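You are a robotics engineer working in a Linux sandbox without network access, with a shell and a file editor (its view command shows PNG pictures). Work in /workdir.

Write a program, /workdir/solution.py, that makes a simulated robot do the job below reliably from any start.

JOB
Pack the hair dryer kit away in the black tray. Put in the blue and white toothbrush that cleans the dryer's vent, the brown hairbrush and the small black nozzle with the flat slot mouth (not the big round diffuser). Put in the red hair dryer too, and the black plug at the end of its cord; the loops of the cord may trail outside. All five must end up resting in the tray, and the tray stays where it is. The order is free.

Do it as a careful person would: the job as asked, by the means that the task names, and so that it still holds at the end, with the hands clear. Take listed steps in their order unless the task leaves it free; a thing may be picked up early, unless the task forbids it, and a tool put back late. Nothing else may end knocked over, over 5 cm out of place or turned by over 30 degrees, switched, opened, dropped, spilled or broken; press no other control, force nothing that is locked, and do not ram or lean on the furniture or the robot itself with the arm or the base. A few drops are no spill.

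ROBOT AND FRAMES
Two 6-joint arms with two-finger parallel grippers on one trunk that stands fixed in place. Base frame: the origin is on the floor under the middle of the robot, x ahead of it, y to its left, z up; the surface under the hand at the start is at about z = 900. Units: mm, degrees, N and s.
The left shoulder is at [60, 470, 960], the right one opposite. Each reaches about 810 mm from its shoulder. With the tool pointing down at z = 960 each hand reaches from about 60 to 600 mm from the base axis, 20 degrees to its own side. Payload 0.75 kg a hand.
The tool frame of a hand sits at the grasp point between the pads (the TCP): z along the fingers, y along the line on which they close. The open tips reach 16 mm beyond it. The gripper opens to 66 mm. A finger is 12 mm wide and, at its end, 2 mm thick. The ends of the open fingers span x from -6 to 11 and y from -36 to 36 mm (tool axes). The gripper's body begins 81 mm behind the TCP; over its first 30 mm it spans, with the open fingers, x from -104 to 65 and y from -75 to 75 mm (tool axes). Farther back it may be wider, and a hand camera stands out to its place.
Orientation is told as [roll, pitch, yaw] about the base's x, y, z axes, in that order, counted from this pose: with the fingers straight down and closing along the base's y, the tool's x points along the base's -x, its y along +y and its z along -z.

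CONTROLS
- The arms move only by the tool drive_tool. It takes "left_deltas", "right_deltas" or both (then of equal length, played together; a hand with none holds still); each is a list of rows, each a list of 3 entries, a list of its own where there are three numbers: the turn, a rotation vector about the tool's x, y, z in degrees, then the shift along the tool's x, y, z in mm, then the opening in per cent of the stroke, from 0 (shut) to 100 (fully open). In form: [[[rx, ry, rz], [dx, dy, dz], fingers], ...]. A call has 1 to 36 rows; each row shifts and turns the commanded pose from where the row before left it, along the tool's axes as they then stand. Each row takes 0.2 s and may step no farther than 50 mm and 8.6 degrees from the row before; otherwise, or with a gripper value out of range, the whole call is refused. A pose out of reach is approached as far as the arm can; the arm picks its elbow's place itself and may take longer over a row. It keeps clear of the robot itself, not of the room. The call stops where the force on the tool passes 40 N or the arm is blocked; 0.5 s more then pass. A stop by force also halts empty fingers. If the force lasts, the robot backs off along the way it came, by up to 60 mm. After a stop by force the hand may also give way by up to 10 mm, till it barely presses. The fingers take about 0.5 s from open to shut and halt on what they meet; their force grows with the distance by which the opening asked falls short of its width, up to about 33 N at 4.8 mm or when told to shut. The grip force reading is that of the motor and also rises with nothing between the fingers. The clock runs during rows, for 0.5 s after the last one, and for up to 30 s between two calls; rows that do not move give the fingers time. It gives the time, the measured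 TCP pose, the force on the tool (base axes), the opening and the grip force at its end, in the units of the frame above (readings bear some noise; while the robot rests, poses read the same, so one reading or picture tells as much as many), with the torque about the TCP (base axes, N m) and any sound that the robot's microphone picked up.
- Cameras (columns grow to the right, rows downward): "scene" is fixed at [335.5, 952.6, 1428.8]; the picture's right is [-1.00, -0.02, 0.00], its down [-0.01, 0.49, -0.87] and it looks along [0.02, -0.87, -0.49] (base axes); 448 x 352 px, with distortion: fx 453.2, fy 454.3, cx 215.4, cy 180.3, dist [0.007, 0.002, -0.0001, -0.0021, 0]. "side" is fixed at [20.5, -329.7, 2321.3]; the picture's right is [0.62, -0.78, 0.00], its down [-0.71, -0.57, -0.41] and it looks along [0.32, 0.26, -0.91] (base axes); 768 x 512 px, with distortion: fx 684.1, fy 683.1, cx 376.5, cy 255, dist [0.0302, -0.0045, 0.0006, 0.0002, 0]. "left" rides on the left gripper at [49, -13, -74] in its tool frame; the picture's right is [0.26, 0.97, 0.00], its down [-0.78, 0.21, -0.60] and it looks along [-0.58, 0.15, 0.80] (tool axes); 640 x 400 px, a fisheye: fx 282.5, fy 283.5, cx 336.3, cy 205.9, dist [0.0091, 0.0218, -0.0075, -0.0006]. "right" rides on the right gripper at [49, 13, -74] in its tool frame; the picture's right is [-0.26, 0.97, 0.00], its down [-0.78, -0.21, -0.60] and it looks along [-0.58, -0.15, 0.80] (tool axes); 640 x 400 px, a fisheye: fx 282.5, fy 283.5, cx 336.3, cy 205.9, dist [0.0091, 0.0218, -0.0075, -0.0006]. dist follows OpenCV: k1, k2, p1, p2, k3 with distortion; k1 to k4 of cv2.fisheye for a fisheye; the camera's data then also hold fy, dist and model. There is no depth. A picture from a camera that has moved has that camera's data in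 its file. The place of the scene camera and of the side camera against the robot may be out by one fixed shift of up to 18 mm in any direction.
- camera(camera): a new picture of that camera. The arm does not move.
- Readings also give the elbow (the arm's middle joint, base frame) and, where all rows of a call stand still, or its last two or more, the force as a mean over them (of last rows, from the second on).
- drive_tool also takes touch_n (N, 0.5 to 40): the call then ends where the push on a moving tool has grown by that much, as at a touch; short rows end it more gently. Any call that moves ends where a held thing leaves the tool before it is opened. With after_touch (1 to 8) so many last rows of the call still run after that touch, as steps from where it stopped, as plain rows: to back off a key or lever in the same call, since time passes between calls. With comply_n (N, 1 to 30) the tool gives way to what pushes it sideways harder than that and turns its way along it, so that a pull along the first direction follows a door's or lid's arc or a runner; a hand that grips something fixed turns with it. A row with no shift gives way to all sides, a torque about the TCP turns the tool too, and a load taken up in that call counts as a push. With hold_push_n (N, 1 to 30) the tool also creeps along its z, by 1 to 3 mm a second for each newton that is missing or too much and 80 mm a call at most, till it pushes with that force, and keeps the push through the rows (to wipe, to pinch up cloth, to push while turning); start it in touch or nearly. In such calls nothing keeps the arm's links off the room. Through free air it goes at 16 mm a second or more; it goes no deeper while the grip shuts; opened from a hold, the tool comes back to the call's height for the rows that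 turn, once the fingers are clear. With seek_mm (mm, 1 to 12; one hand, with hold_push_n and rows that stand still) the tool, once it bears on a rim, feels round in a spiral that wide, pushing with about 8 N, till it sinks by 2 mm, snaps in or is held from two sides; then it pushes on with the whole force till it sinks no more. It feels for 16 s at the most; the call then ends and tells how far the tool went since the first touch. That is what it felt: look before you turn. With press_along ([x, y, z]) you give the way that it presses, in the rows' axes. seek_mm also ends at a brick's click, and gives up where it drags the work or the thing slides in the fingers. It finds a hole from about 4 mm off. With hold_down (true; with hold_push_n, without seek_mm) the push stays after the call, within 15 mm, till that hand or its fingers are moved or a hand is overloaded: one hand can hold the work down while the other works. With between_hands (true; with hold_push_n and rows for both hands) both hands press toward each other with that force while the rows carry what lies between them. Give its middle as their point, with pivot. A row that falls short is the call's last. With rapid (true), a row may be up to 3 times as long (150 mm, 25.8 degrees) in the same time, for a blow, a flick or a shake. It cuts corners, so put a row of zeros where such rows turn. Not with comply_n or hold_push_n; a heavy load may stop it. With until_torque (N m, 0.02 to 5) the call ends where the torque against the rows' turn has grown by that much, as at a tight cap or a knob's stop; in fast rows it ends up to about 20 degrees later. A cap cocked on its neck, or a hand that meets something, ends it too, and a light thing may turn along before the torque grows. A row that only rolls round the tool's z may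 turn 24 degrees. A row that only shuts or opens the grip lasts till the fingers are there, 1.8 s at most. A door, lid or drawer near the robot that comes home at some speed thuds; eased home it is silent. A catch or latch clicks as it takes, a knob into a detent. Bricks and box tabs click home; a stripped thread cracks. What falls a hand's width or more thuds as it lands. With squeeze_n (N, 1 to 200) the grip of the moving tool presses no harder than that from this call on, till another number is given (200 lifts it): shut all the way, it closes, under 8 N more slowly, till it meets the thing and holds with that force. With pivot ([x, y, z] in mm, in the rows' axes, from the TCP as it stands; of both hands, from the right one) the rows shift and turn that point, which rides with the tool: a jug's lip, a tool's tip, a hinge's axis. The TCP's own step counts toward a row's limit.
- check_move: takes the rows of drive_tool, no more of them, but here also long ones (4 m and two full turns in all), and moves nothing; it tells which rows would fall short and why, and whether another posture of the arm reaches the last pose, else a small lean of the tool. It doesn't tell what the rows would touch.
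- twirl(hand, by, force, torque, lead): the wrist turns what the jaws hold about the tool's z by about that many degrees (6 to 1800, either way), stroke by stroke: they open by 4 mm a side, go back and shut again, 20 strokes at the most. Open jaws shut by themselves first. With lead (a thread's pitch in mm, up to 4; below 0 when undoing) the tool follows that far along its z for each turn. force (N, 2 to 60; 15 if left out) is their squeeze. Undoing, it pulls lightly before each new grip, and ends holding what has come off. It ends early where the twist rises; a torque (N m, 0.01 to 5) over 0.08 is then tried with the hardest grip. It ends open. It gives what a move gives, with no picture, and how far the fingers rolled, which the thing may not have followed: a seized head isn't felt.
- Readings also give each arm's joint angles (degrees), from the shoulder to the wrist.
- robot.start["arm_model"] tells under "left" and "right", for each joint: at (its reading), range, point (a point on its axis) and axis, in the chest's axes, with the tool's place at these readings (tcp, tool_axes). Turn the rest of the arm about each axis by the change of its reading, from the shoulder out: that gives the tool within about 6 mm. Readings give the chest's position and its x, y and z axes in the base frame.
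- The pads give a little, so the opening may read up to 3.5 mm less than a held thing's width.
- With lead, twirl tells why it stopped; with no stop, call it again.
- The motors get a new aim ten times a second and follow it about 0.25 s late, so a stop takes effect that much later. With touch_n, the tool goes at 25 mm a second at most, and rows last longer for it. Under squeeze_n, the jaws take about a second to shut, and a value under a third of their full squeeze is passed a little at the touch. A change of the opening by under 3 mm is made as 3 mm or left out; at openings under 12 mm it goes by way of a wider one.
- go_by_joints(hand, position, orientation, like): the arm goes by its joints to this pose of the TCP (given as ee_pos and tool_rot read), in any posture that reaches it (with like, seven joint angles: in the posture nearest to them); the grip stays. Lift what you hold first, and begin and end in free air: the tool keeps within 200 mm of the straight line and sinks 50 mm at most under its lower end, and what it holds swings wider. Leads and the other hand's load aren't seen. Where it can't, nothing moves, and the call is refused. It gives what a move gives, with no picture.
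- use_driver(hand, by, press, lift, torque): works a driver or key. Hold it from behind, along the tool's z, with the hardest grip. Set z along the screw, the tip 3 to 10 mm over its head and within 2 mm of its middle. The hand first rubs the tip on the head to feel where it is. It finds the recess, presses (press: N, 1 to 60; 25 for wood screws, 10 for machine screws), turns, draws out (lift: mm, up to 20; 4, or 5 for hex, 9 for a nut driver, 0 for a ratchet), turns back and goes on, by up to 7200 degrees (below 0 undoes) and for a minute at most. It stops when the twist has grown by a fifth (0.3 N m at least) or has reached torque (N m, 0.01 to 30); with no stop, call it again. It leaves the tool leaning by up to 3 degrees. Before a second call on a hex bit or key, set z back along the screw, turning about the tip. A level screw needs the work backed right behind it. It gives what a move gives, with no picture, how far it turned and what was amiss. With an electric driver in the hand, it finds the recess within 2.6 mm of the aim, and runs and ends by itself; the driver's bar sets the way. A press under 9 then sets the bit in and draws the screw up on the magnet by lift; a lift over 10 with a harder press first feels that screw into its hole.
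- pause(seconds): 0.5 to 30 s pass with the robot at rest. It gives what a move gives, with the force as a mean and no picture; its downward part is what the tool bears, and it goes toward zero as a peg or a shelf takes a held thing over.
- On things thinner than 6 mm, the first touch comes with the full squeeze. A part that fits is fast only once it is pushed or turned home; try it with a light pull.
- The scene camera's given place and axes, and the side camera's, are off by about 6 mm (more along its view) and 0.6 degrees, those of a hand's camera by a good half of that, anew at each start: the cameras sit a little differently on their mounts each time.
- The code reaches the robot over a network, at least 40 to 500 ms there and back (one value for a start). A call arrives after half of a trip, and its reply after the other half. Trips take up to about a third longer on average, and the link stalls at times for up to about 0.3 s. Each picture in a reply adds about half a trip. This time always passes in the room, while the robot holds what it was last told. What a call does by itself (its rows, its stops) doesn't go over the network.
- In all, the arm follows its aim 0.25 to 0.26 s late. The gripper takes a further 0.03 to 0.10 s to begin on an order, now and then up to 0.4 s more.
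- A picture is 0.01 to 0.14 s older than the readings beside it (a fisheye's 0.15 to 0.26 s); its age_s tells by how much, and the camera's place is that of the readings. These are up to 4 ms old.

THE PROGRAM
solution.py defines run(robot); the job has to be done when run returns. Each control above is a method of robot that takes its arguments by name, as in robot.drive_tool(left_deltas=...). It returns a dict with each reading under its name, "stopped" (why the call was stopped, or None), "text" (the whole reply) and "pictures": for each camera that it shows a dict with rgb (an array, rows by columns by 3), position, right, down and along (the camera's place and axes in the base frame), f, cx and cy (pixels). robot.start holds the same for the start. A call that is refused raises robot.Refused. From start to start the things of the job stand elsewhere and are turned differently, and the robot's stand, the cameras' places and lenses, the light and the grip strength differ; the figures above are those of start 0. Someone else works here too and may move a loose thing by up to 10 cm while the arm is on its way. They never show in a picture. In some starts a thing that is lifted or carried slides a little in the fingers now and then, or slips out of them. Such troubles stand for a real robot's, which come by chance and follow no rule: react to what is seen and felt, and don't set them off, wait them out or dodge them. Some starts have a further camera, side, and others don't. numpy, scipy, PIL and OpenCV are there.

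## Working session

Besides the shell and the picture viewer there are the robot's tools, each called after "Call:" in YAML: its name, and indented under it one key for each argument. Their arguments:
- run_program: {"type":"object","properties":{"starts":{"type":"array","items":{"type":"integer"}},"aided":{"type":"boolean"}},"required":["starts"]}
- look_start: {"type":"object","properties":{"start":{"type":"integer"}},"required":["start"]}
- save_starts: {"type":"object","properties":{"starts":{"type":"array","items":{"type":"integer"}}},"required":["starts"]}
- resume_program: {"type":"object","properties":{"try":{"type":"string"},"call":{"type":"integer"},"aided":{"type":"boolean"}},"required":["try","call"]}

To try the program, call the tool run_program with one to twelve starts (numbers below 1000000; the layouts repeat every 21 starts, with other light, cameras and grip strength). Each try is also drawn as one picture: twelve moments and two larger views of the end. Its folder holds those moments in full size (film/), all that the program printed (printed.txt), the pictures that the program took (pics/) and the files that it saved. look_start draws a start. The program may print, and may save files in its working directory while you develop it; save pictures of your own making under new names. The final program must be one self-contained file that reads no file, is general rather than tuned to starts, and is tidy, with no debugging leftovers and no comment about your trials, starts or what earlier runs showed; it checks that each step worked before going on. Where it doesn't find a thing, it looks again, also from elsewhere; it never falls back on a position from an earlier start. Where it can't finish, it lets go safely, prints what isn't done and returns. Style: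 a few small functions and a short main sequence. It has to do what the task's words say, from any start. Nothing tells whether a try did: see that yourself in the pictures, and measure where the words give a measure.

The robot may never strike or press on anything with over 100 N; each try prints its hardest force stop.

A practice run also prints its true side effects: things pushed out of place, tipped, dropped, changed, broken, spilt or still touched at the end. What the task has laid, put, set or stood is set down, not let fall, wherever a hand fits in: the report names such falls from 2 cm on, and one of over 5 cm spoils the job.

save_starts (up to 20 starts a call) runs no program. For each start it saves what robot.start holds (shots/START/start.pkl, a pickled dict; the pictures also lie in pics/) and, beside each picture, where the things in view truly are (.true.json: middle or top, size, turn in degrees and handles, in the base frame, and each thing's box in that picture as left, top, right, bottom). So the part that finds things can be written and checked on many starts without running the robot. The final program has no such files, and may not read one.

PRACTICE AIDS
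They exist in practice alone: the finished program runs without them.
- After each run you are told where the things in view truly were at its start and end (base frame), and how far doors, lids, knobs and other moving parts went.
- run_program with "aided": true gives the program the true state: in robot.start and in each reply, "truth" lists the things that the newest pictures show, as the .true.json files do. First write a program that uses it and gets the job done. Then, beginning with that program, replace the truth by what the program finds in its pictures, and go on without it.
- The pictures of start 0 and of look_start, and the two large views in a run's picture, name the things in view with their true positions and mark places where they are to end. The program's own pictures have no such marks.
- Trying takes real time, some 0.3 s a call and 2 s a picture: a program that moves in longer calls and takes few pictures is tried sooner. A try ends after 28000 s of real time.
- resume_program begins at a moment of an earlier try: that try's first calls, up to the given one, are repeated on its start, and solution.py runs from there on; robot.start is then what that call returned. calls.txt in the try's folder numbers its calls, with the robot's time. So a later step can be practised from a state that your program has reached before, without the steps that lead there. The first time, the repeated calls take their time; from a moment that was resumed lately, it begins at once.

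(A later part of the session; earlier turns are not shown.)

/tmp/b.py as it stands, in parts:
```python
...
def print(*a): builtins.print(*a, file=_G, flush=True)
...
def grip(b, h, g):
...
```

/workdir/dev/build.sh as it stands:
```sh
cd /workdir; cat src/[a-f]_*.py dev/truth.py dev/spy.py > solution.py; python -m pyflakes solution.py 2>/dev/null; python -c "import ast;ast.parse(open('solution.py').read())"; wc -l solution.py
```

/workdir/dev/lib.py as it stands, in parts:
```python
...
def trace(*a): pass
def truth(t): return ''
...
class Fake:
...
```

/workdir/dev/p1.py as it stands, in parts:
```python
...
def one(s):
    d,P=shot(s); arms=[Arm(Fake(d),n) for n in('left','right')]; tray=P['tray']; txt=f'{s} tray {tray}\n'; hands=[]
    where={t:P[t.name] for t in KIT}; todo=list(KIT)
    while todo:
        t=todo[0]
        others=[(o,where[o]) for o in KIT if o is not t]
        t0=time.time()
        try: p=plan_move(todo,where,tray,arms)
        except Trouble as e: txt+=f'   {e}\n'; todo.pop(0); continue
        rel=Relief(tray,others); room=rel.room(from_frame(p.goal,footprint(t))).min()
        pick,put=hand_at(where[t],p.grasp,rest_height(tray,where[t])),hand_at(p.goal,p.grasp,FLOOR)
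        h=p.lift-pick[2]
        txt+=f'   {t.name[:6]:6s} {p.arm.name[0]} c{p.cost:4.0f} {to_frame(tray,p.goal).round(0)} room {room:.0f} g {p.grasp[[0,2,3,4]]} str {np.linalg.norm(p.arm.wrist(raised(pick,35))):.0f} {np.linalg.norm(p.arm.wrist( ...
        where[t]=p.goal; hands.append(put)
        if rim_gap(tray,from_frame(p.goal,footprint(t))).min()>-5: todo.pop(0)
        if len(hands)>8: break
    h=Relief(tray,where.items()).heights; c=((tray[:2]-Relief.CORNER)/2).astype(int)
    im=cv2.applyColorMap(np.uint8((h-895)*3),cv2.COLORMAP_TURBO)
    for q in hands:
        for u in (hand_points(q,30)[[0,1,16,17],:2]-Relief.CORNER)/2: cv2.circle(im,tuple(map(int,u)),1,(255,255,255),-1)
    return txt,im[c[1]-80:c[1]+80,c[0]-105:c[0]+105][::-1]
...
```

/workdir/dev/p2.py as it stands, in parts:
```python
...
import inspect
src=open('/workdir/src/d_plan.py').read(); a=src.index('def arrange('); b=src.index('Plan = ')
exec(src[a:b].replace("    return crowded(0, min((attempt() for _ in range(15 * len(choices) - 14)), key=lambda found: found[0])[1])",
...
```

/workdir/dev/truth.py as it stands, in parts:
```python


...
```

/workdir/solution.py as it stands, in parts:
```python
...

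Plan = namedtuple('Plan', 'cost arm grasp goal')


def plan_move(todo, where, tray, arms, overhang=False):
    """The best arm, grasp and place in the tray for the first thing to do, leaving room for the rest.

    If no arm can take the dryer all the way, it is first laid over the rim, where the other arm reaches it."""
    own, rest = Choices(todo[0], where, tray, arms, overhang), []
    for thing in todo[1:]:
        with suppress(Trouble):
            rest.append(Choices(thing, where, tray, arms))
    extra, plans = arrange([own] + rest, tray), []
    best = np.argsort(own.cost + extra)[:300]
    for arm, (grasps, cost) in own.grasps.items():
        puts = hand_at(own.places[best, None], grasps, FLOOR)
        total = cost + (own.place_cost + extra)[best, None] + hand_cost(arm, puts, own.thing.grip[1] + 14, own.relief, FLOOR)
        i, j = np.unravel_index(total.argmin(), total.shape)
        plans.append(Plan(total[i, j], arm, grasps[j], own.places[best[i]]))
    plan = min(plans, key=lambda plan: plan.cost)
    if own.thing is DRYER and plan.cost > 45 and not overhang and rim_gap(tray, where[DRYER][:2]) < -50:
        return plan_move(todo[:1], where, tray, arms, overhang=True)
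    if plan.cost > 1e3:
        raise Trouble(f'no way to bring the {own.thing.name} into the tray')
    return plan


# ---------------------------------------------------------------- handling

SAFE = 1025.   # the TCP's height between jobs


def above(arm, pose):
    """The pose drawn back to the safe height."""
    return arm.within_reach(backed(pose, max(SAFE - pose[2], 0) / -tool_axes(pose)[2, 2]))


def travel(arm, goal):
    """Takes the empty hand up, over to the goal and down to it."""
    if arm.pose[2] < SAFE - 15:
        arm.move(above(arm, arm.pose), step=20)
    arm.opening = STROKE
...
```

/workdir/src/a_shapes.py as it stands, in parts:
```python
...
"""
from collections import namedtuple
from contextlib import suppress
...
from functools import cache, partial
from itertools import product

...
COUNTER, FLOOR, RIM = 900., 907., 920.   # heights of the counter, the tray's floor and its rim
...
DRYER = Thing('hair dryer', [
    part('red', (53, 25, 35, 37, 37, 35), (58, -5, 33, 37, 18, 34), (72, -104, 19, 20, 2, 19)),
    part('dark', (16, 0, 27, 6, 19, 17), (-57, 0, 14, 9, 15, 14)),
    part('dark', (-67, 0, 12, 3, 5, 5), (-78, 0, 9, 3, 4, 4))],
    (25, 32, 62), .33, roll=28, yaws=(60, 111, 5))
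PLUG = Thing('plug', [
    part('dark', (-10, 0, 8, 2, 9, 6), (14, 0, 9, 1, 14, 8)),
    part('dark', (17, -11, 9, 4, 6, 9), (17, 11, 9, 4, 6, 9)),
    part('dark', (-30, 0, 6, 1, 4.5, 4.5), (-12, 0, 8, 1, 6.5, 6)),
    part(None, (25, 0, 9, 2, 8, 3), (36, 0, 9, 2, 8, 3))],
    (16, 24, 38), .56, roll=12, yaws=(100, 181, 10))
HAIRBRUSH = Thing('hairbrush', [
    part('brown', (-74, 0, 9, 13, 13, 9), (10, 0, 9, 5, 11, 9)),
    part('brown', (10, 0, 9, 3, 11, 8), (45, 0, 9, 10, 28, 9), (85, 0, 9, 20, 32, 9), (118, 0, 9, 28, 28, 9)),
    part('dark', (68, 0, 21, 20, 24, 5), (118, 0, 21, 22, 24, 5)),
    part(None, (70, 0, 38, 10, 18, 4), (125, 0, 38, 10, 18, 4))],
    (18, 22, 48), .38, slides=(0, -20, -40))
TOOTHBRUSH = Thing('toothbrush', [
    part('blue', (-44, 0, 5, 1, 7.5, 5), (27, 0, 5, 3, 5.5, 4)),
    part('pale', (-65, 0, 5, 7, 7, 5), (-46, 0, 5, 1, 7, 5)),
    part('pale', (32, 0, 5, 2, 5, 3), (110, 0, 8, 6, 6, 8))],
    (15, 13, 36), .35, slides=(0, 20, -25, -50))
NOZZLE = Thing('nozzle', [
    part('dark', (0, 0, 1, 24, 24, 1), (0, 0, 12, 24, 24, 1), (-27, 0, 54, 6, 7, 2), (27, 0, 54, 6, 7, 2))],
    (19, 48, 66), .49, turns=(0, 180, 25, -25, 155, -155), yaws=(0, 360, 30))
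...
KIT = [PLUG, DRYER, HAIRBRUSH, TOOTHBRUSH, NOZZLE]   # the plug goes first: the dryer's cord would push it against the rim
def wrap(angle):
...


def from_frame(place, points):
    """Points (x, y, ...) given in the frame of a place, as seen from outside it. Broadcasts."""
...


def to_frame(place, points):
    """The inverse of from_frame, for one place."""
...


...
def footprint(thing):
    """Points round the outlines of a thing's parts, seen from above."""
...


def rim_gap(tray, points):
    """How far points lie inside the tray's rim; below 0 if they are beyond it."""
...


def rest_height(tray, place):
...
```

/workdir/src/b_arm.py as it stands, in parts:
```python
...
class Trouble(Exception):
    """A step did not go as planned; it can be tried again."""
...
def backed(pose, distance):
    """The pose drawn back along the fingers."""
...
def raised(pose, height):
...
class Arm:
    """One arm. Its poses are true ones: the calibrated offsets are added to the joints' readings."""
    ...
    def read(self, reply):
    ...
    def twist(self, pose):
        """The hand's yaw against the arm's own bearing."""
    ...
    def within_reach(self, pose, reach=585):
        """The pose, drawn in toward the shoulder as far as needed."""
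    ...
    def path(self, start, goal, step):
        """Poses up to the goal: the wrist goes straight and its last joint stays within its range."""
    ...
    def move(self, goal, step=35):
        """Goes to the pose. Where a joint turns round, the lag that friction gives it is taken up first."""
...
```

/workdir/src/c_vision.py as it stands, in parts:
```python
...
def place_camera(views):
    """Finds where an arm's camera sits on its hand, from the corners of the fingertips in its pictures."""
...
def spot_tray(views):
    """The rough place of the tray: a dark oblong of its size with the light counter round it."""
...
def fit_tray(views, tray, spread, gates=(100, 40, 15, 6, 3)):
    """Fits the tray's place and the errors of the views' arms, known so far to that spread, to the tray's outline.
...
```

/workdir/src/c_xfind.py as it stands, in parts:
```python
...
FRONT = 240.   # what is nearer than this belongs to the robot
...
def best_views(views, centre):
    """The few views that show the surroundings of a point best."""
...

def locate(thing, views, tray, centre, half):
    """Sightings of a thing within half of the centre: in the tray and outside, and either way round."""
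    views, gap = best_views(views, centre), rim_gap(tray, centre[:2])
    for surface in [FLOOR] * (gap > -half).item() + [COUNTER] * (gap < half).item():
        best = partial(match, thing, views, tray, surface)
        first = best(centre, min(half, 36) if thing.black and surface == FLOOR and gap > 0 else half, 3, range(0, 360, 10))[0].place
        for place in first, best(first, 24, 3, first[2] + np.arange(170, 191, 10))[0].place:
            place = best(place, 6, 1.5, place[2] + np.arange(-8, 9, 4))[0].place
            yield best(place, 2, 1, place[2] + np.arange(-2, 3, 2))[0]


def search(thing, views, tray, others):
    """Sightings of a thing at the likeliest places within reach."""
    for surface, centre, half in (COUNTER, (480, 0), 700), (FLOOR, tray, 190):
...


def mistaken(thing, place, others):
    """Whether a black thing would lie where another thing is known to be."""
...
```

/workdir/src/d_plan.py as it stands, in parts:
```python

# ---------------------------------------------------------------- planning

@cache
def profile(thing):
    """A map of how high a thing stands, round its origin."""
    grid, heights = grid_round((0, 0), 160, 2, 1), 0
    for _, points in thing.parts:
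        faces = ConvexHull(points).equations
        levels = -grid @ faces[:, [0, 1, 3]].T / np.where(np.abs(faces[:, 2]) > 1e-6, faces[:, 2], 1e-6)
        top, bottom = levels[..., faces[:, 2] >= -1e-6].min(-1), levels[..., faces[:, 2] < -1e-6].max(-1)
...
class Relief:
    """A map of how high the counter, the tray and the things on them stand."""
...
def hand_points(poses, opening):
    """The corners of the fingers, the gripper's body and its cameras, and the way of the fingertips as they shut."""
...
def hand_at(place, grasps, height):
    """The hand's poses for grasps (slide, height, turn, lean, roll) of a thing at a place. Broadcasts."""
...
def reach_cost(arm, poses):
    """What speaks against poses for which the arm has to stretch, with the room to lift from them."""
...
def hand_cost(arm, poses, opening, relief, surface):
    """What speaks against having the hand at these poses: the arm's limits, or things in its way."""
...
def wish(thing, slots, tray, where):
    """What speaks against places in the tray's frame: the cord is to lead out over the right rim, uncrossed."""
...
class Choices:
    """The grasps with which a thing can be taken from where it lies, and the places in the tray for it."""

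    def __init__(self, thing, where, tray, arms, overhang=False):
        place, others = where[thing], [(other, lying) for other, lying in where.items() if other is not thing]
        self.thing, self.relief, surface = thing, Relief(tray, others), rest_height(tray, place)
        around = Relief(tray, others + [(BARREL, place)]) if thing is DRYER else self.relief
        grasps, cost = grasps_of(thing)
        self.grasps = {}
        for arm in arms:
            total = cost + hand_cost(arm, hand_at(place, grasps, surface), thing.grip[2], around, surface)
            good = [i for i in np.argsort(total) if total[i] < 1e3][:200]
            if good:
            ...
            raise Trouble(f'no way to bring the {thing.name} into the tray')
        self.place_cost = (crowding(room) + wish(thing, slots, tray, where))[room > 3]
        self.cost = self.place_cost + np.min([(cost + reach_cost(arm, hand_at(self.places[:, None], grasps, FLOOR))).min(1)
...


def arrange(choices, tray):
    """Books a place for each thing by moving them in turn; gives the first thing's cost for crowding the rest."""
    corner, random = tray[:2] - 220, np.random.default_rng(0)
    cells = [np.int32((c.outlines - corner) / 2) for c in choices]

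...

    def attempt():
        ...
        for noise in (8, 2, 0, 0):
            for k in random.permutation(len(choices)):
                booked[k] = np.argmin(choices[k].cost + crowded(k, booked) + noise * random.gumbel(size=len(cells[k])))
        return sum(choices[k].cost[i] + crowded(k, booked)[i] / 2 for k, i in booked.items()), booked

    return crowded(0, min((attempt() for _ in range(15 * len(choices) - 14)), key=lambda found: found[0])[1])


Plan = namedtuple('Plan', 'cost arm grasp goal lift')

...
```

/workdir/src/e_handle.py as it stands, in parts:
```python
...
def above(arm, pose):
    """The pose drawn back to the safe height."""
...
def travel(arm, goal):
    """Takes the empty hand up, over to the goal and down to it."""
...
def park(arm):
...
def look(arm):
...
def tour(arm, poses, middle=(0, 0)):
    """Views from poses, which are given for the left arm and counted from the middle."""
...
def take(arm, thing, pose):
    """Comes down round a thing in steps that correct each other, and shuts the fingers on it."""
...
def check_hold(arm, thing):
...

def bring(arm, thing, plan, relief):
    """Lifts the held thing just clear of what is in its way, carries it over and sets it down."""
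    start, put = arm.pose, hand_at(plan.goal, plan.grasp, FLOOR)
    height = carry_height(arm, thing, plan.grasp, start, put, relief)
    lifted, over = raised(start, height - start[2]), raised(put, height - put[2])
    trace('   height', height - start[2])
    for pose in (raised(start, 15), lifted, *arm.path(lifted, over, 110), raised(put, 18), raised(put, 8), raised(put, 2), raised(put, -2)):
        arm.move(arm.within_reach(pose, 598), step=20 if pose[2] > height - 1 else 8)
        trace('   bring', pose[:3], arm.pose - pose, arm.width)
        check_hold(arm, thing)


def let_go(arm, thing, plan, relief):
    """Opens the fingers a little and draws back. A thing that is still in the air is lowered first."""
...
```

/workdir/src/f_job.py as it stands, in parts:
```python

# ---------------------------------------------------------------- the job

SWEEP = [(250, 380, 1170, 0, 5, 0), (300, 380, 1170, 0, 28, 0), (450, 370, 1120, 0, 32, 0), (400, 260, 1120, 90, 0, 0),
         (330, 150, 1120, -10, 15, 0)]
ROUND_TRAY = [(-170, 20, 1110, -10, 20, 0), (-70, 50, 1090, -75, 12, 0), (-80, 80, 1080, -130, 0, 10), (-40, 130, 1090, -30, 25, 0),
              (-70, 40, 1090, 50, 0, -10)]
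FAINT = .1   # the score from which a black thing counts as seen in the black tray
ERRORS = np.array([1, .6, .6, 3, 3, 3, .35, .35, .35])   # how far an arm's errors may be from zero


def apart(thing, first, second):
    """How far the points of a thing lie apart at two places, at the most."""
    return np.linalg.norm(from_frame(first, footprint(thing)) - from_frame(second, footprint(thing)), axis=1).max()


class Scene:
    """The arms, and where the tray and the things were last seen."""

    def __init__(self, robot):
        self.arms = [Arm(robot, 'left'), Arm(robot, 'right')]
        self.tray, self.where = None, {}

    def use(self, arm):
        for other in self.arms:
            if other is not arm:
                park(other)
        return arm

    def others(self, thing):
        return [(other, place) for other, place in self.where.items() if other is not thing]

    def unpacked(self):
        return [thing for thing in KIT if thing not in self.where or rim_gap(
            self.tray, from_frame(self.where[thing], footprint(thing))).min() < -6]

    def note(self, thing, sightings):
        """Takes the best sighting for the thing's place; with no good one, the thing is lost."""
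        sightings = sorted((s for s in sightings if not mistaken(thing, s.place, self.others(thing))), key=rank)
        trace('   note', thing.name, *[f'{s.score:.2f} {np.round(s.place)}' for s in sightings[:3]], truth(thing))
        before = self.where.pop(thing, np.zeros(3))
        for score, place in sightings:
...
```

View /workdir/start0/pics/000_side.png

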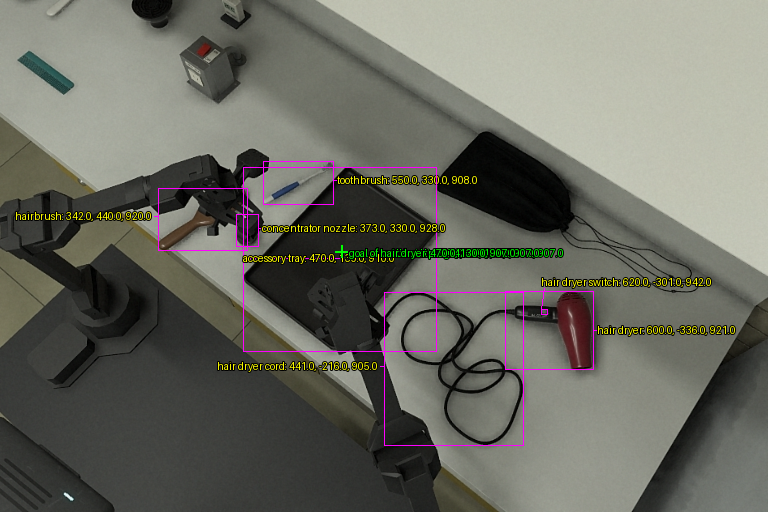

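View /workdir/v/a.png

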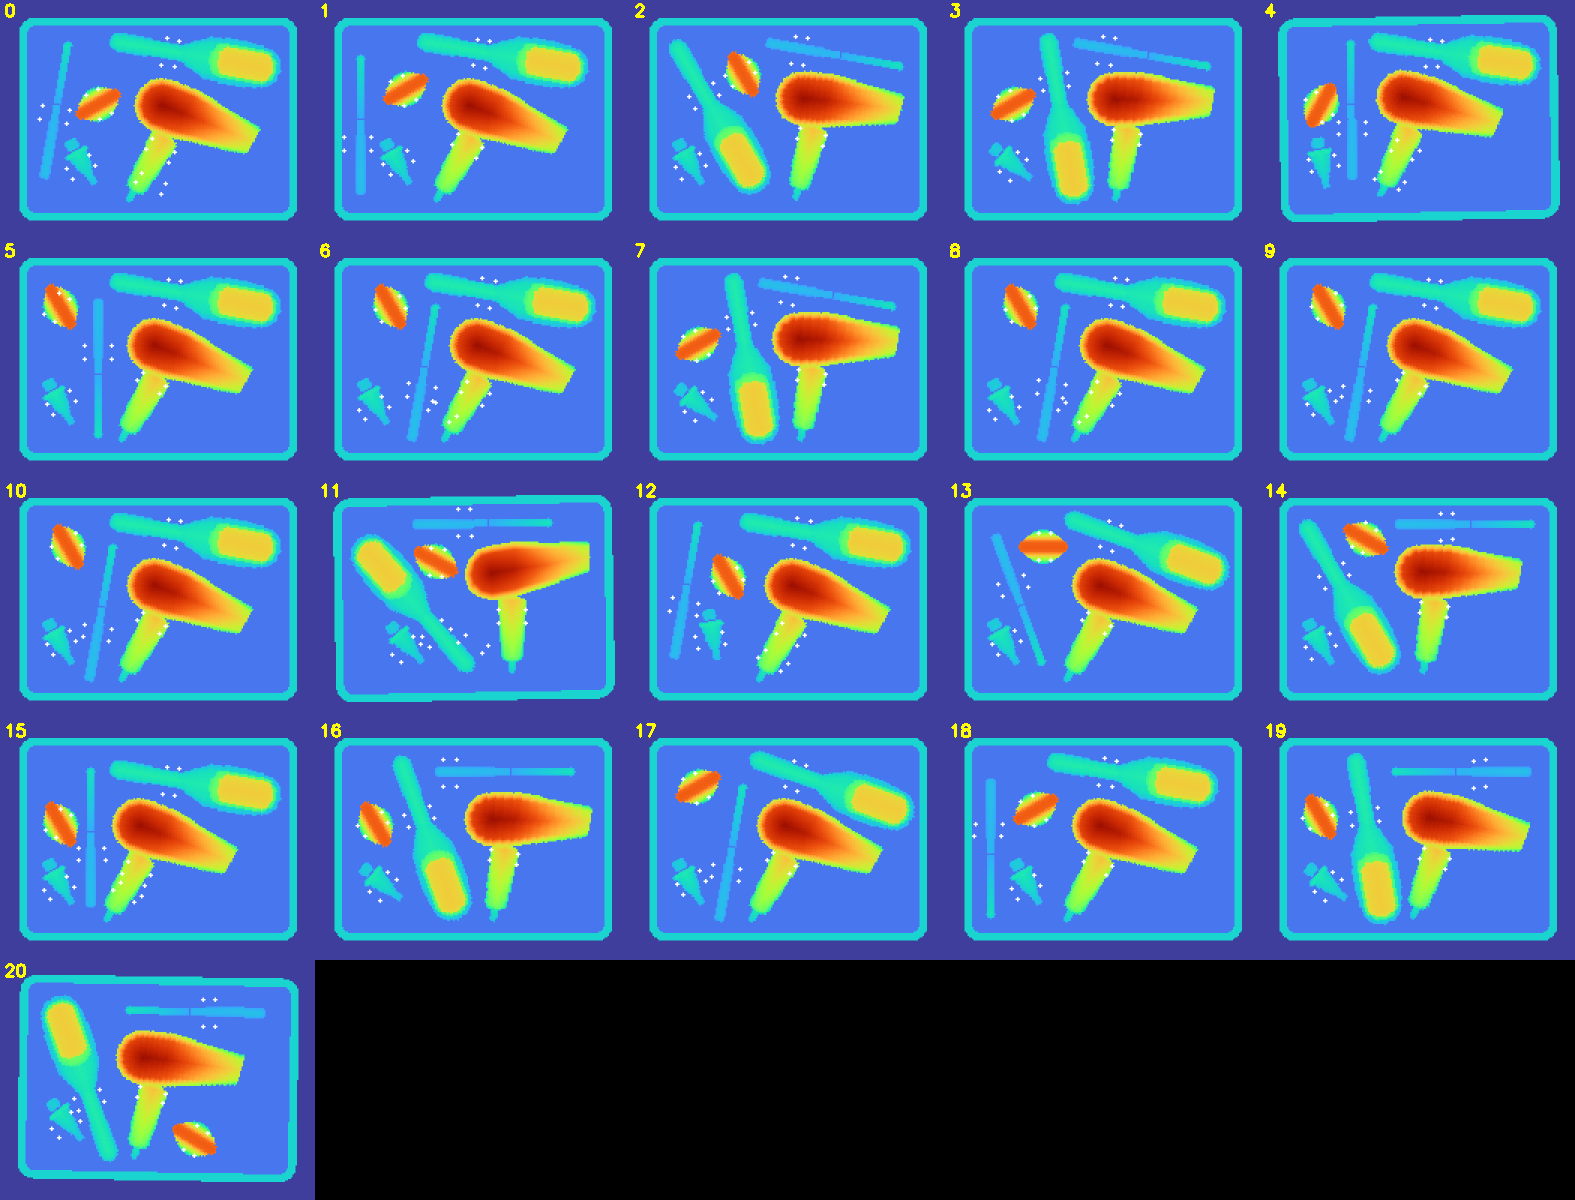

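```bash
cd /workdir; cp -r src /workdir/dev/src_v4; python - <<'E'
s=open('src/d_plan.py').read()
i=s.index("Plan = namedtuple")
s=s[:i]+'''Plan = namedtuple('Plan', 'cost arm grasp goal')


def held_at(poses, grasp):
    """The places of a thing that is held with the grasp by a hand at the poses."""
    places = poses[..., [0, 1, 3]] - [0, 0, grasp[2]]
    return from_frame(places, (-grasp[0], 0, 0)) + places * [0, 0, 1]


def route(arm, thing, grasp, start, goal, relief):
    """A low way to carry a thing, straight or by a point to the side: its cost, and its corners at the height needed."""
    def way(*corners):
        poses = np.vstack([arm.path(first, second, 15) for first, second in pairwise(corners)])
        under = relief.height(from_frame(held_at(poses, grasp)[:, None], footprint(thing)), 6).max()
        points = hand_points(poses, thing.grip[1])
        height = max(under + grasp[1], (relief.height(points, 6) - points[..., 2] + poses[:, 2:3]).max()) + 16
        cost = np.clip(height - COUNTER - grasp[1] - 40, 0, 25) + 3 * (len(poses) / len(straight) - 1)
        return cost, [raised(corner, height - corner[2]) for corner in corners]

    straight = arm.path(start, goal, 15)
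    ways, marks = [way(start, goal)], straight[np.linspace(0, len(straight) - 1, 5).astype(int)]
    for spot, turn, aside in product(marks[1:4], marks[::2], range(-120, 121, 40)) if ways[0][0] > 2 else ():
        via = np.r_[spot[0] + aside, spot[1:3], turn[3:]]
        if via[0] > FRONT + 60 and reach_cost(arm, via) < 6 and abs(arm.twist(via)) < 160:
            ways.append(way(start, via, goal))
    return min(ways, key=first)


def plan_move(scene, todo, overhang=False):
    """The best arm, grasp and place in the tray for the first thing to do, carried low and leaving room for the rest.

    If no arm can take the dryer all the way, it is first laid over the rim, where the other arm reaches it."""
    thing, own, rest = todo[0], Choices(scene, todo[0], overhang), []
    for other in todo[1:]:
        with suppress(Trouble):
            rest.append(Choices(scene, other))
    extra, plans = arrange([own] + rest, scene.tray), []
    places = np.argsort(own.cost + extra)[:400]
    for arm, (grasps, cost) in own.grasps.items():
        puts = hand_at(own.places[places, None], grasps, FLOOR)
        totals = cost + (own.place_cost + extra)[places, None] + hand_cost(arm, puts, thing.grip[1] + 14, own.relief, FLOOR)
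        plans += [Plan(total.min(), arm, grasps[total.argmin()], goal) for total, goal in zip(totals, own.places[places])]
    best = Plan(1e3, None, None, None)
    for plan in sorted(plans, key=first)[:40]:
        if plan.cost < best.cost:
            poses = scene.grasp_pose(thing, plan.grasp), hand_at(plan.goal, plan.grasp, FLOOR)
            best = min(best, plan._replace(cost=plan.cost + route(plan.arm, thing, plan.grasp, *poses, own.relief)[0]), key=first)
    if thing is DRYER and best.cost > 30 and not overhang and rim_gap(scene.tray, scene.where[DRYER][:2]) < -50:
        return plan_move(scene, todo[:1], overhang=True)
    if best.arm is None:
        raise Trouble(f'no way to bring the {thing.name} into the tray')
    return best
'''
s=s.replace("for first, second in pairwise(corners)","for a, b in pairwise(corners)").replace("arm.path(first, second, 15)","arm.path(a, b, 15)")
s=s.replace('''    def __init__(self, thing, where, tray, arms, overhang=False):
        place, others = where[thing], [(other, lying) for other, lying in where.items() if other is not thing]
''','''    def __init__(self, scene, thing, overhang=False):
        tray, place, others = scene.tray, scene.where[thing], scene.others(thing)
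''')
s=s.replace('''        self.grasps = {}
        for arm in arms:
            total = cost + hand_cost(arm, hand_at(place, grasps, surface), thing.grip[2], around, surface)
''','''        cost += RANDOM.uniform(0, 8 * max(scene.tries[thing] - 1, 0), len(cost))   # what has failed twice is tried another way
        self.grasps = {}
        for arm in scene.arms:
            total = cost + hand_cost(arm, scene.grasp_pose(thing, grasps), thing.grip[2], around, surface)
''')
s=s.replace("wish(thing, slots, tray, where))","wish(thing, slots, tray, scene.where))")
s=s.replace("    corner, random = tray[:2] - 220, np.random.default_rng(0)\n","    corner = tray[:2] - 220\n").replace("random.permutation","RANDOM.permutation").replace("random.gumbel","RANDOM.gumbel")
s=s.replace("key=lambda found: found[0]","key=first")
s=s.replace("# ---------------------------------------------------------------- planning\n","# ---------------------------------------------------------------- planning\n\nRANDOM = np.random.default_rng(0)\n\n\ndef first(entries):\n    return entries[0]\n\n")
open('src/d_plan.py','w').write(s)

s=open('src/a_shapes.py').read()
s=s.replace("from itertools import product","from itertools import pairwise, product").replace("from collections import namedtuple","from collections import Counter, namedtuple")
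open('src/a_shapes.py','w').write(s)

s=open('src/e_handle.py').read()
a=s.index("def bring"); b=s.index("def let_go")
s=s[:a]+'''def bring(arm, thing, plan, relief):
    """Lifts the held thing just clear of what is in its way, carries it over and sets it down."""
    start, put = arm.pose, hand_at(plan.goal, plan.grasp, FLOOR)
    corners = route(arm, thing, plan.grasp, start, put, relief)[1]
    trace('   height', corners[0][2] - start[2], len(corners))
    way = [pose for a, b in pairwise(corners) for pose in arm.path(a, b, 110)]
    for pose in (raised(start, 15), corners[0], *way, *(raised(put, height) for height in (18, 8, 2, -2))):
        arm.move(arm.within_reach(pose, 598), step=20 if pose[2] > corners[0][2] - 1 else 8)
        trace('   bring', pose[:3], arm.pose - pose, arm.width)
        check_hold(arm, thing)


'''+s[b:]
open('src/e_handle.py','w').write(s)

s=open('src/c_xfind.py').read()
a=s.index("def locate"); b=s.index("def search")
s=s[:a]+'''def locate(thing, views, tray, expected, half):
    """Sightings of a thing just where it is expected, and within half of there: in the tray and outside, either way round."""
    views, gap = best_views(views, expected), rim_gap(tray, expected[:2])
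    for surface in [FLOOR] * (gap > -half).item() + [COUNTER] * (gap < half).item():
        best = partial(match, thing, views, tray, surface)
        found = best(expected, half, 3, range(0, 360, 10))[0].place
        for place in expected, found, best(found, 24, 3, found[2] + np.arange(170, 191, 10))[0].place:
            place = best(place, 6, 1.5, place[2] + np.arange(-8, 9, 4))[0].place
            yield best(place, 2, 1, place[2] + np.arange(-2, 3, 2))[0]


'''+s[b:]
open('src/c_xfind.py','w').write(s)

open('src/f_job.py','w').write('''

# ---------------------------------------------------------------- the job

SWEEP = [(250, 380, 1170, 0, 5, 0), (300, 380, 1170, 0, 28, 0), (450, 370, 1120, 0, 32, 0), (400, 260, 1120, 90, 0, 0),
         (330, 150, 1120, -10, 15, 0)]
ROUND_TRAY = [(-170, 20, 1110, -10, 20, 0), (-70, 50, 1090, -75, 12, 0), (-80, 80, 1080, -130, 0, 10), (-40, 130, 1090, -30, 25, 0),
              (-70, 40, 1090, 50, 0, -10)]
FAINT = .1   # the score from which a black thing counts as seen in the black tray
ERRORS = np.array([1, .6, .6, 3, 3, 3, .35, .35, .35])   # how far an arm's errors may be from zero


def apart(place, other):
    """How far two places are apart, with a degree counted as a millimetre."""
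    return np.linalg.norm([*(place - other)[:2], wrap(place[2] - other[2])])


class Scene:
    """The arms, and where the tray and the things were last seen."""

    def __init__(self, robot):
        self.arms = [Arm(robot, 'left'), Arm(robot, 'right')]
        self.tray, self.where, self.tries = None, {}, Counter()

    def use(self, arm):
        for other in self.arms:
            if other is not arm:
                park(other)
        return arm

    def others(self, thing):
        return [(other, place) for other, place in self.where.items() if other is not thing]

    def grasp_pose(self, thing, grasp):
        return hand_at(self.where[thing], grasp, rest_height(self.tray, self.where[thing]))

    def unpacked(self):
        return [thing for thing in KIT if thing not in self.where or rim_gap(
            self.tray, from_frame(self.where[thing], footprint(thing))).min() < -6]

    def note(self, thing, sightings):
        """Takes the best sighting for the thing's place, if in doubt the nearest; with no good one, the thing is lost."""
        before, good = self.where.pop(thing, np.zeros(3)), []
        sightings = list(sightings)
        for score, place in sightings:
            if thing is NOZZLE:   # it is the same when turned round
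                place[2] = before[2] + wrap(2 * (place[2] - before[2])) / 2
            enough = FAINT if thing.black and rest_height(self.tray, place) == FLOOR else thing.enough
            if score > enough and not mistaken(thing, place, self.others(thing)):
                good.append((score - .06 * min(apart(place, before) / 40, 1), place))
        if good:
            self.where[thing] = max(good, key=first)[1]
        trace('   note', thing.name, np.round(self.where.get(thing, 0)), truth(thing), '|', *[f'{s.score:.2f} {np.round(s.place)}' for s in sorted(sightings, key=rank)[:3]])

    def follow(self, thing, views, half):
        self.note(thing, locate(thing, views, self.tray, self.where[thing], half))

    def follow_tray(self, views):
        stayed, moved = fit_tray(views, self.tray, ERRORS / 1e3, (6, 3)), fit_tray(views, self.tray, ERRORS / 1e3)
        trace('   tray', stayed[0] - self.tray, stayed[1], moved[0] - self.tray, moved[1], truth(None))
        if moved[1] > max(1.3 * stayed[1], 100):
            self.tray = moved[0]


def survey(scene):
    """Looks over the counter with both hands, calibrates them on the tray and finds the things."""
    views = []
    for arm in scene.arms:
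        sweep = tour(scene.use(arm), SWEEP)
        place_camera(sweep)
        views += sweep
    tray = spot_tray(views)
    for arm in scene.arms[::-1]:
        views += tour(scene.use(arm), ROUND_TRAY, tray)
    tray, agreeing = fit_tray(views, tray, ERRORS if scene.tray is None else ERRORS / 5)
    trace('survey', tray, agreeing, truth(None), *[x for a in scene.arms for x in (a.errors, a.eye)])
    if agreeing < 500:
        raise Trouble('the tray is not found')
    scene.tray = tray
    for thing in DRYER, HAIRBRUSH, TOOTHBRUSH, NOZZLE, PLUG:
        if thing not in scene.where:
            scene.note(thing, search(thing, views, tray, scene.others(thing)))


def inspect(scene, arm, views=(), handled=None):
    """Looks at the tray from all round, and at what lies in it or was just handled."""
    views = [*views, *tour(scene.use(arm), ROUND_TRAY[:4], scene.tray)]
    scene.follow_tray(views)
    for thing in DRYER, HAIRBRUSH, TOOTHBRUSH, NOZZLE, PLUG:
        if thing in scene.where and (thing is handled or rim_gap(scene.tray, scene.where[thing][:2]) > -50):
            scene.follow(thing, views, 90)


def aim(scene, thing, plan):
    """Looks at a thing from above and from close by; gives the pose for the grasp if it still lies as planned."""
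    arm, planned = plan.arm, scene.where[thing]
    for close in False, True:
        pose = scene.grasp_pose(thing, plan.grasp)
        arm.move(arm.within_reach(backed(pose, 65), 595), step=20) if close else travel(arm, above(arm, pose))
        scene.follow(thing, [look(arm)], 100)
        if thing not in scene.where or apart(scene.where[thing], planned) > 22:
            raise Trouble(f'the {thing.name} is not where it was')
    return scene.grasp_pose(thing, plan.grasp)


def pack(scene, todo):
    """Brings the first of these things into the tray, and looks at where it has come to lie."""
    thing = todo[0]
    try:
        plan = plan_move(scene, todo)
    finally:
        scene.tries[thing] += 1
    trace('PLAN', thing.name, plan.arm.name, plan.cost, 'grasp', plan.grasp, 'goal', plan.goal, to_frame(scene.tray, plan.goal))
    arm, relief = scene.use(plan.arm), Relief(scene.tray, scene.others(thing))
    pose = aim(scene, thing, plan)
    try:
        take(arm, thing, pose)
        bring(arm, thing, plan, relief)
    finally:
        scene.where[thing] = held_at(arm.pose, plan.grasp)
        let_go(arm, thing, plan, relief)
        travel(arm, above(arm, arm.pose))
        inspect(scene, arm, [look(arm)], thing)


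def run(robot):
    scene, surveys = Scene(robot), 0
    for _ in range(40):
        try:
            todo = [thing for thing in scene.unpacked() if thing in scene.where and scene.tries[thing] < 9]
            if len(scene.where) < len(KIT) and surveys < 4:
                surveys += 1
                survey(scene)
            elif todo:
                pack(scene, sorted(todo, key=lambda thing: scene.tries[thing] // 5))
            else:
                break
        except (Trouble, robot.Refused) as trouble:
            print(f'Trying again: {trouble}.')
            trace('TROUBLE', trouble)
    for arm in scene.arms:
        with suppress(Trouble, robot.Refused):
            park(arm)
    missing = [thing.name for thing in scene.unpacked()]
    print(f'Not done: not seen in the tray: {", ".join(missing)}.' if missing else 'Done: all five things lie in the tray.')
''')
s=open('dev/p1.py').read()
s=s.replace("arms=[Arm(Fake(d),n) for n in('left','right')]; tray=P['tray']","sc=Scene(Fake(d)); tray=sc.tray=P['tray']").replace("where={t:P[t.name] for t in KIT}","where=sc.where={t:P[t.name] for t in KIT}").replace("plan_move(todo,where,tray,arms)","plan_move(sc,todo)").replace("h=p.lift-pick[2]","cs=route(p.arm,t,p.grasp,pick,put,rel)[1]; h=cs[0][2]-pick[2]").replace("h{h:.0f} ","h{h:.0f}{'v'*(len(cs)-2)} ")
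open('dev/p1.py','w').write(s)
E
cd dev; export OMP_NUM_THREADS=1; time python p1.py | grep -v "plug\|hair d"
```

```text
0 tray [470. 130.   0.]
   hairbr l c  13 [ 20  90 350] room 10 g [ 0  0  0 -4] str 321 532 h36v t1
   toothb l c   8 [-150  -30   90] room 18 g [0 0 0 8] str 523 509 h41 t1
   nozzle l c   0 [-90  20 210] room 26 g [  0 180   0   0] str 394 495 h39 t1
1 tray [470.  80.   0.]
   hairbr l c  12 [ 10  90 350] room 10 g [  0 180   0   4] str 441 548 h36 t1
   toothb l c   8 [-150  -30   90] room 18 g [0 0 0 8] str 544 546 h41 t0
   nozzle l c   0 [-90  30  30] room 22 g [  0 180   0   0] str 408 522 h40 t0
2 tray [470.  30.   0.]
   hairbr l c  24 [-70 -30  90] room 8 g [  0 180  15   4] str 492 566 h36v t1
   toothb l c  12 [ 40  90 350] room 15 g [-25 180 -10   8] str 494 541 h36 t0
   nozzle l c   9 [-140   30  240] room 12 g [  0 -25   0  -4] str 418 544 h36 t0
3 tray [470.  30.   0.]
   hairbr l c  19 [-60  30 270] room 6 g [-20   0  10   4] str 337 528 h39v t1
   toothb l c  10 [ 40  90 350] room 18 g [-25 180 -10   8] str 571 541 h36 t0
   nozzle l c   1 [-120   50  150] room 20 g [  0 180   0   0] str 413 526 h36 t0
4 tray [567.  79.   1.]
   hairbr l c  24 [ 20  90 351] room 10 g [ 0  0 20 -8] str 539 566 h36 t1
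   toothb l c  13 [-90 -10  91] room 20 g [  0 180  10   8] str 571 571 h40v t1
   nozzle l c   8 [-130   20   61] room 12 g [  0 -25   0   0] str 452 567 h36 t0
5 tray [520.  80.   0.]
   hairbr l c  14 [ 20  90 350] room 10 g [ 0  0 10 -4] str 481 565 h36 t1
   toothb l c   8 [-80 -30  90] room 17 g [  0 180   5   8] str 581 570 h40v t1
   nozzle l c   5 [-130   20  300] room 22 g [ 0 25 -5 -8] str 454 546 h36 t0
6 tray [520. 130.   0.]
   hairbr l c  14 [ 20  90 350] room 10 g [ 0  0  5 -4] str 451 558 h36 t1
   toothb l c   5 [-120    0  300] room 16 g [0 0 0 4] str 553 517 h41v t1
   nozzle l c   1 [-80  50 210] room 20 g [  0 180   5   0] str 402 512 h36 t0
7 tray [470.  30.   0.]
   hairbr l c   8 [-110   20  300] room 16 g [0 0 0 0] str 551 553 h40v t1
   toothb l c  15 [ 40 100   0] room 18 g [ 0  0  5 -8] str 533 569 h36 t0
   nozzle l c   2 [-70  70 300] room 20 g [ 0  0 -5  0] str 330 557 h36 t0
8 tray [520. 130.   0.]
   hairbr l c  16 [ 20  90 350] room 10 g [ 0  0 15  0] str 578 530 h36 t1
   toothb l c  10 [-120    0  300] room 16 g [0 0 0 4] str 555 517 h41v t1
   nozzle l c   1 [-80  50 210] room 20 g [  0 180   5   0] str 377 512 h39 t0
9 tray [520.  80.   0.]
   hairbr l c  16 [ 20  90 350] room 10 g [ 0  0 10 -4] str 495 565 h36 t1
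   toothb l c  38 [-110  -20  120] room 6 g [ 20 180  30   0] str 566 456 h42v t1
   nozzle l c   0 [-90  60   0] room 21 g [0 0 0 0] str 442 535 h39 t0
10 tray [520.  80.   0.]
   hairbr l c  41 [ 20  90 350] room 10 g [ 0  0 10 -4] str 337 565 h72 t1
   toothb l c  29 [-80  10 260] room 11 g [  0 180  20  -8] str 588 591 h41v t1
   nozzle l c   2 [-130   70   90] room 22 g [  0 180   0  -4] str 514 511 h39 t0
11 tray [447. 137.   1.]
   hairbr l c  18 [ 50  90 181] room 4 g [  0 180   0  -4] str 370 531 h39v t1
   toothb l c  17 [140  -0 281] room 9 g [-50   0  15   8] str 506 570 h41 t1
   nozzle l c   0 [-120   40   91] room 21 g [0 0 0 0] str 452 445 h36v t1
12 tray [520. 130.   0.]
   hairbr l c  12 [-60  30 280] room 8 g [0 0 5 4] str 477 524 h36v t1
   toothb l c  14 [30 90  0] room 12 g [-50   0   5   0] str 496 529 h37 t0
   nozzle l c   3 [-120   30  150] room 21 g [  0 180   0   8] str 408 509 h36 t0
13 tray [520.  80.   0.]
   hairbr l c  19 [ 30  80 340] room 8 g [ 0  0 15 -8] str 518 560 h36 t1
   toothb l c   4 [-120   10  290] room 15 g [  0 180   5   0] str 560 562 h39v t1
   nozzle l c   2 [-90  80 150] room 22 g [  0 180   0   4] str 419 526 h36 t0
14 tray [470.  30.   0.]
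   hairbr l c   3 [-110   30  300] room 16 g [0 0 0 0] str 471 546 h36v t1
   toothb l c  11 [ 40  90 350] room 18 g [-25   0  15  -8] str 452 527 h36 t0
   nozzle l c   1 [-60  60 120] room 24 g [  0 180   0  -4] str 376 558 h39 t0
15 tray [520. 130.   0.]
   hairbr l c  14 [ 20  90 350] room 10 g [ 0  0  5 -4] str 453 558 h36 t1
   toothb l c   7 [-80 -30  90] room 18 g [ 0  0 10 -8] str 577 572 h41v t1
   nozzle l c   2 [-130   30   60] room 22 g [0 0 5 4] str 371 512 h37 t0
16 tray [470.  30.   0.]
   hairbr l c  13 [-140  -30   80] room 10 g [  0 180  15   0] str 508 540 h40v t1
   toothb l c   6 [ 0 90  0] room 20 g [-25 180   5   8] str 564 552 h36v t1
   nozzle l c   4 [-60   0 120] room 20 g [   0 -155   10    0] str 399 565 h36v t1
17 tray [520.  80.   0.]
   hairbr l c  16 [ 30  80 340] room 8 g [-20   0  15  -4] str 432 544 h36 t1
   toothb l c   9 [-130   40  290] room 16 g [  0   0 -20   8] str 566 568 h39v t0
   nozzle l c   2 [-90  80 330] room 20 g [0 0 0 4] str 438 526 h36 t0
18 tray [470. 130.   0.]
   hairbr l c  12 [ 10  90 350] room 10 g [ 0  0  0 -4] str 384 524 h36 t1
   toothb l c  11 [-150   10  270] room 18 g [  0 180  20   8] str 564 525 h41 t0
   nozzle l c   0 [-90  40 210] room 24 g [  0 180   0   0] str 295 482 h38 t0
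19 tray [470.  30.   0.]
   hairbr l c  19 [-80 -40 120] room 8 g [  0 180  15   0] str 429 566 h36v t1
   toothb l c  18 [ 40 100   0] room 18 g [ 0  0  5 -8] str 575 569 h36v t0
   nozzle l c   7 [-70  80 330] room 14 g [   0 -155    0   -4] str 370 543 h36 t0
20 tray [448. 129.  -1.]
   hairbr l c  33 [-80 -30 109] room 8 g [0 0 5 0] str 417 536 h62v t1
   toothb l c   1 [ 70  90 179] room 22 g [  0 180   0   0] str 558 560 h37 t1
   nozzle l c  26 [ 60 -80 179] room 22 g [  0 180  25  -8] str 377 568 h60v t2

real	1m54.867s
user	3m1.244s
sys	0m17.374s
```

```bash
cd /workdir; bash dev/build.sh
```

```text
995 solution.py
```

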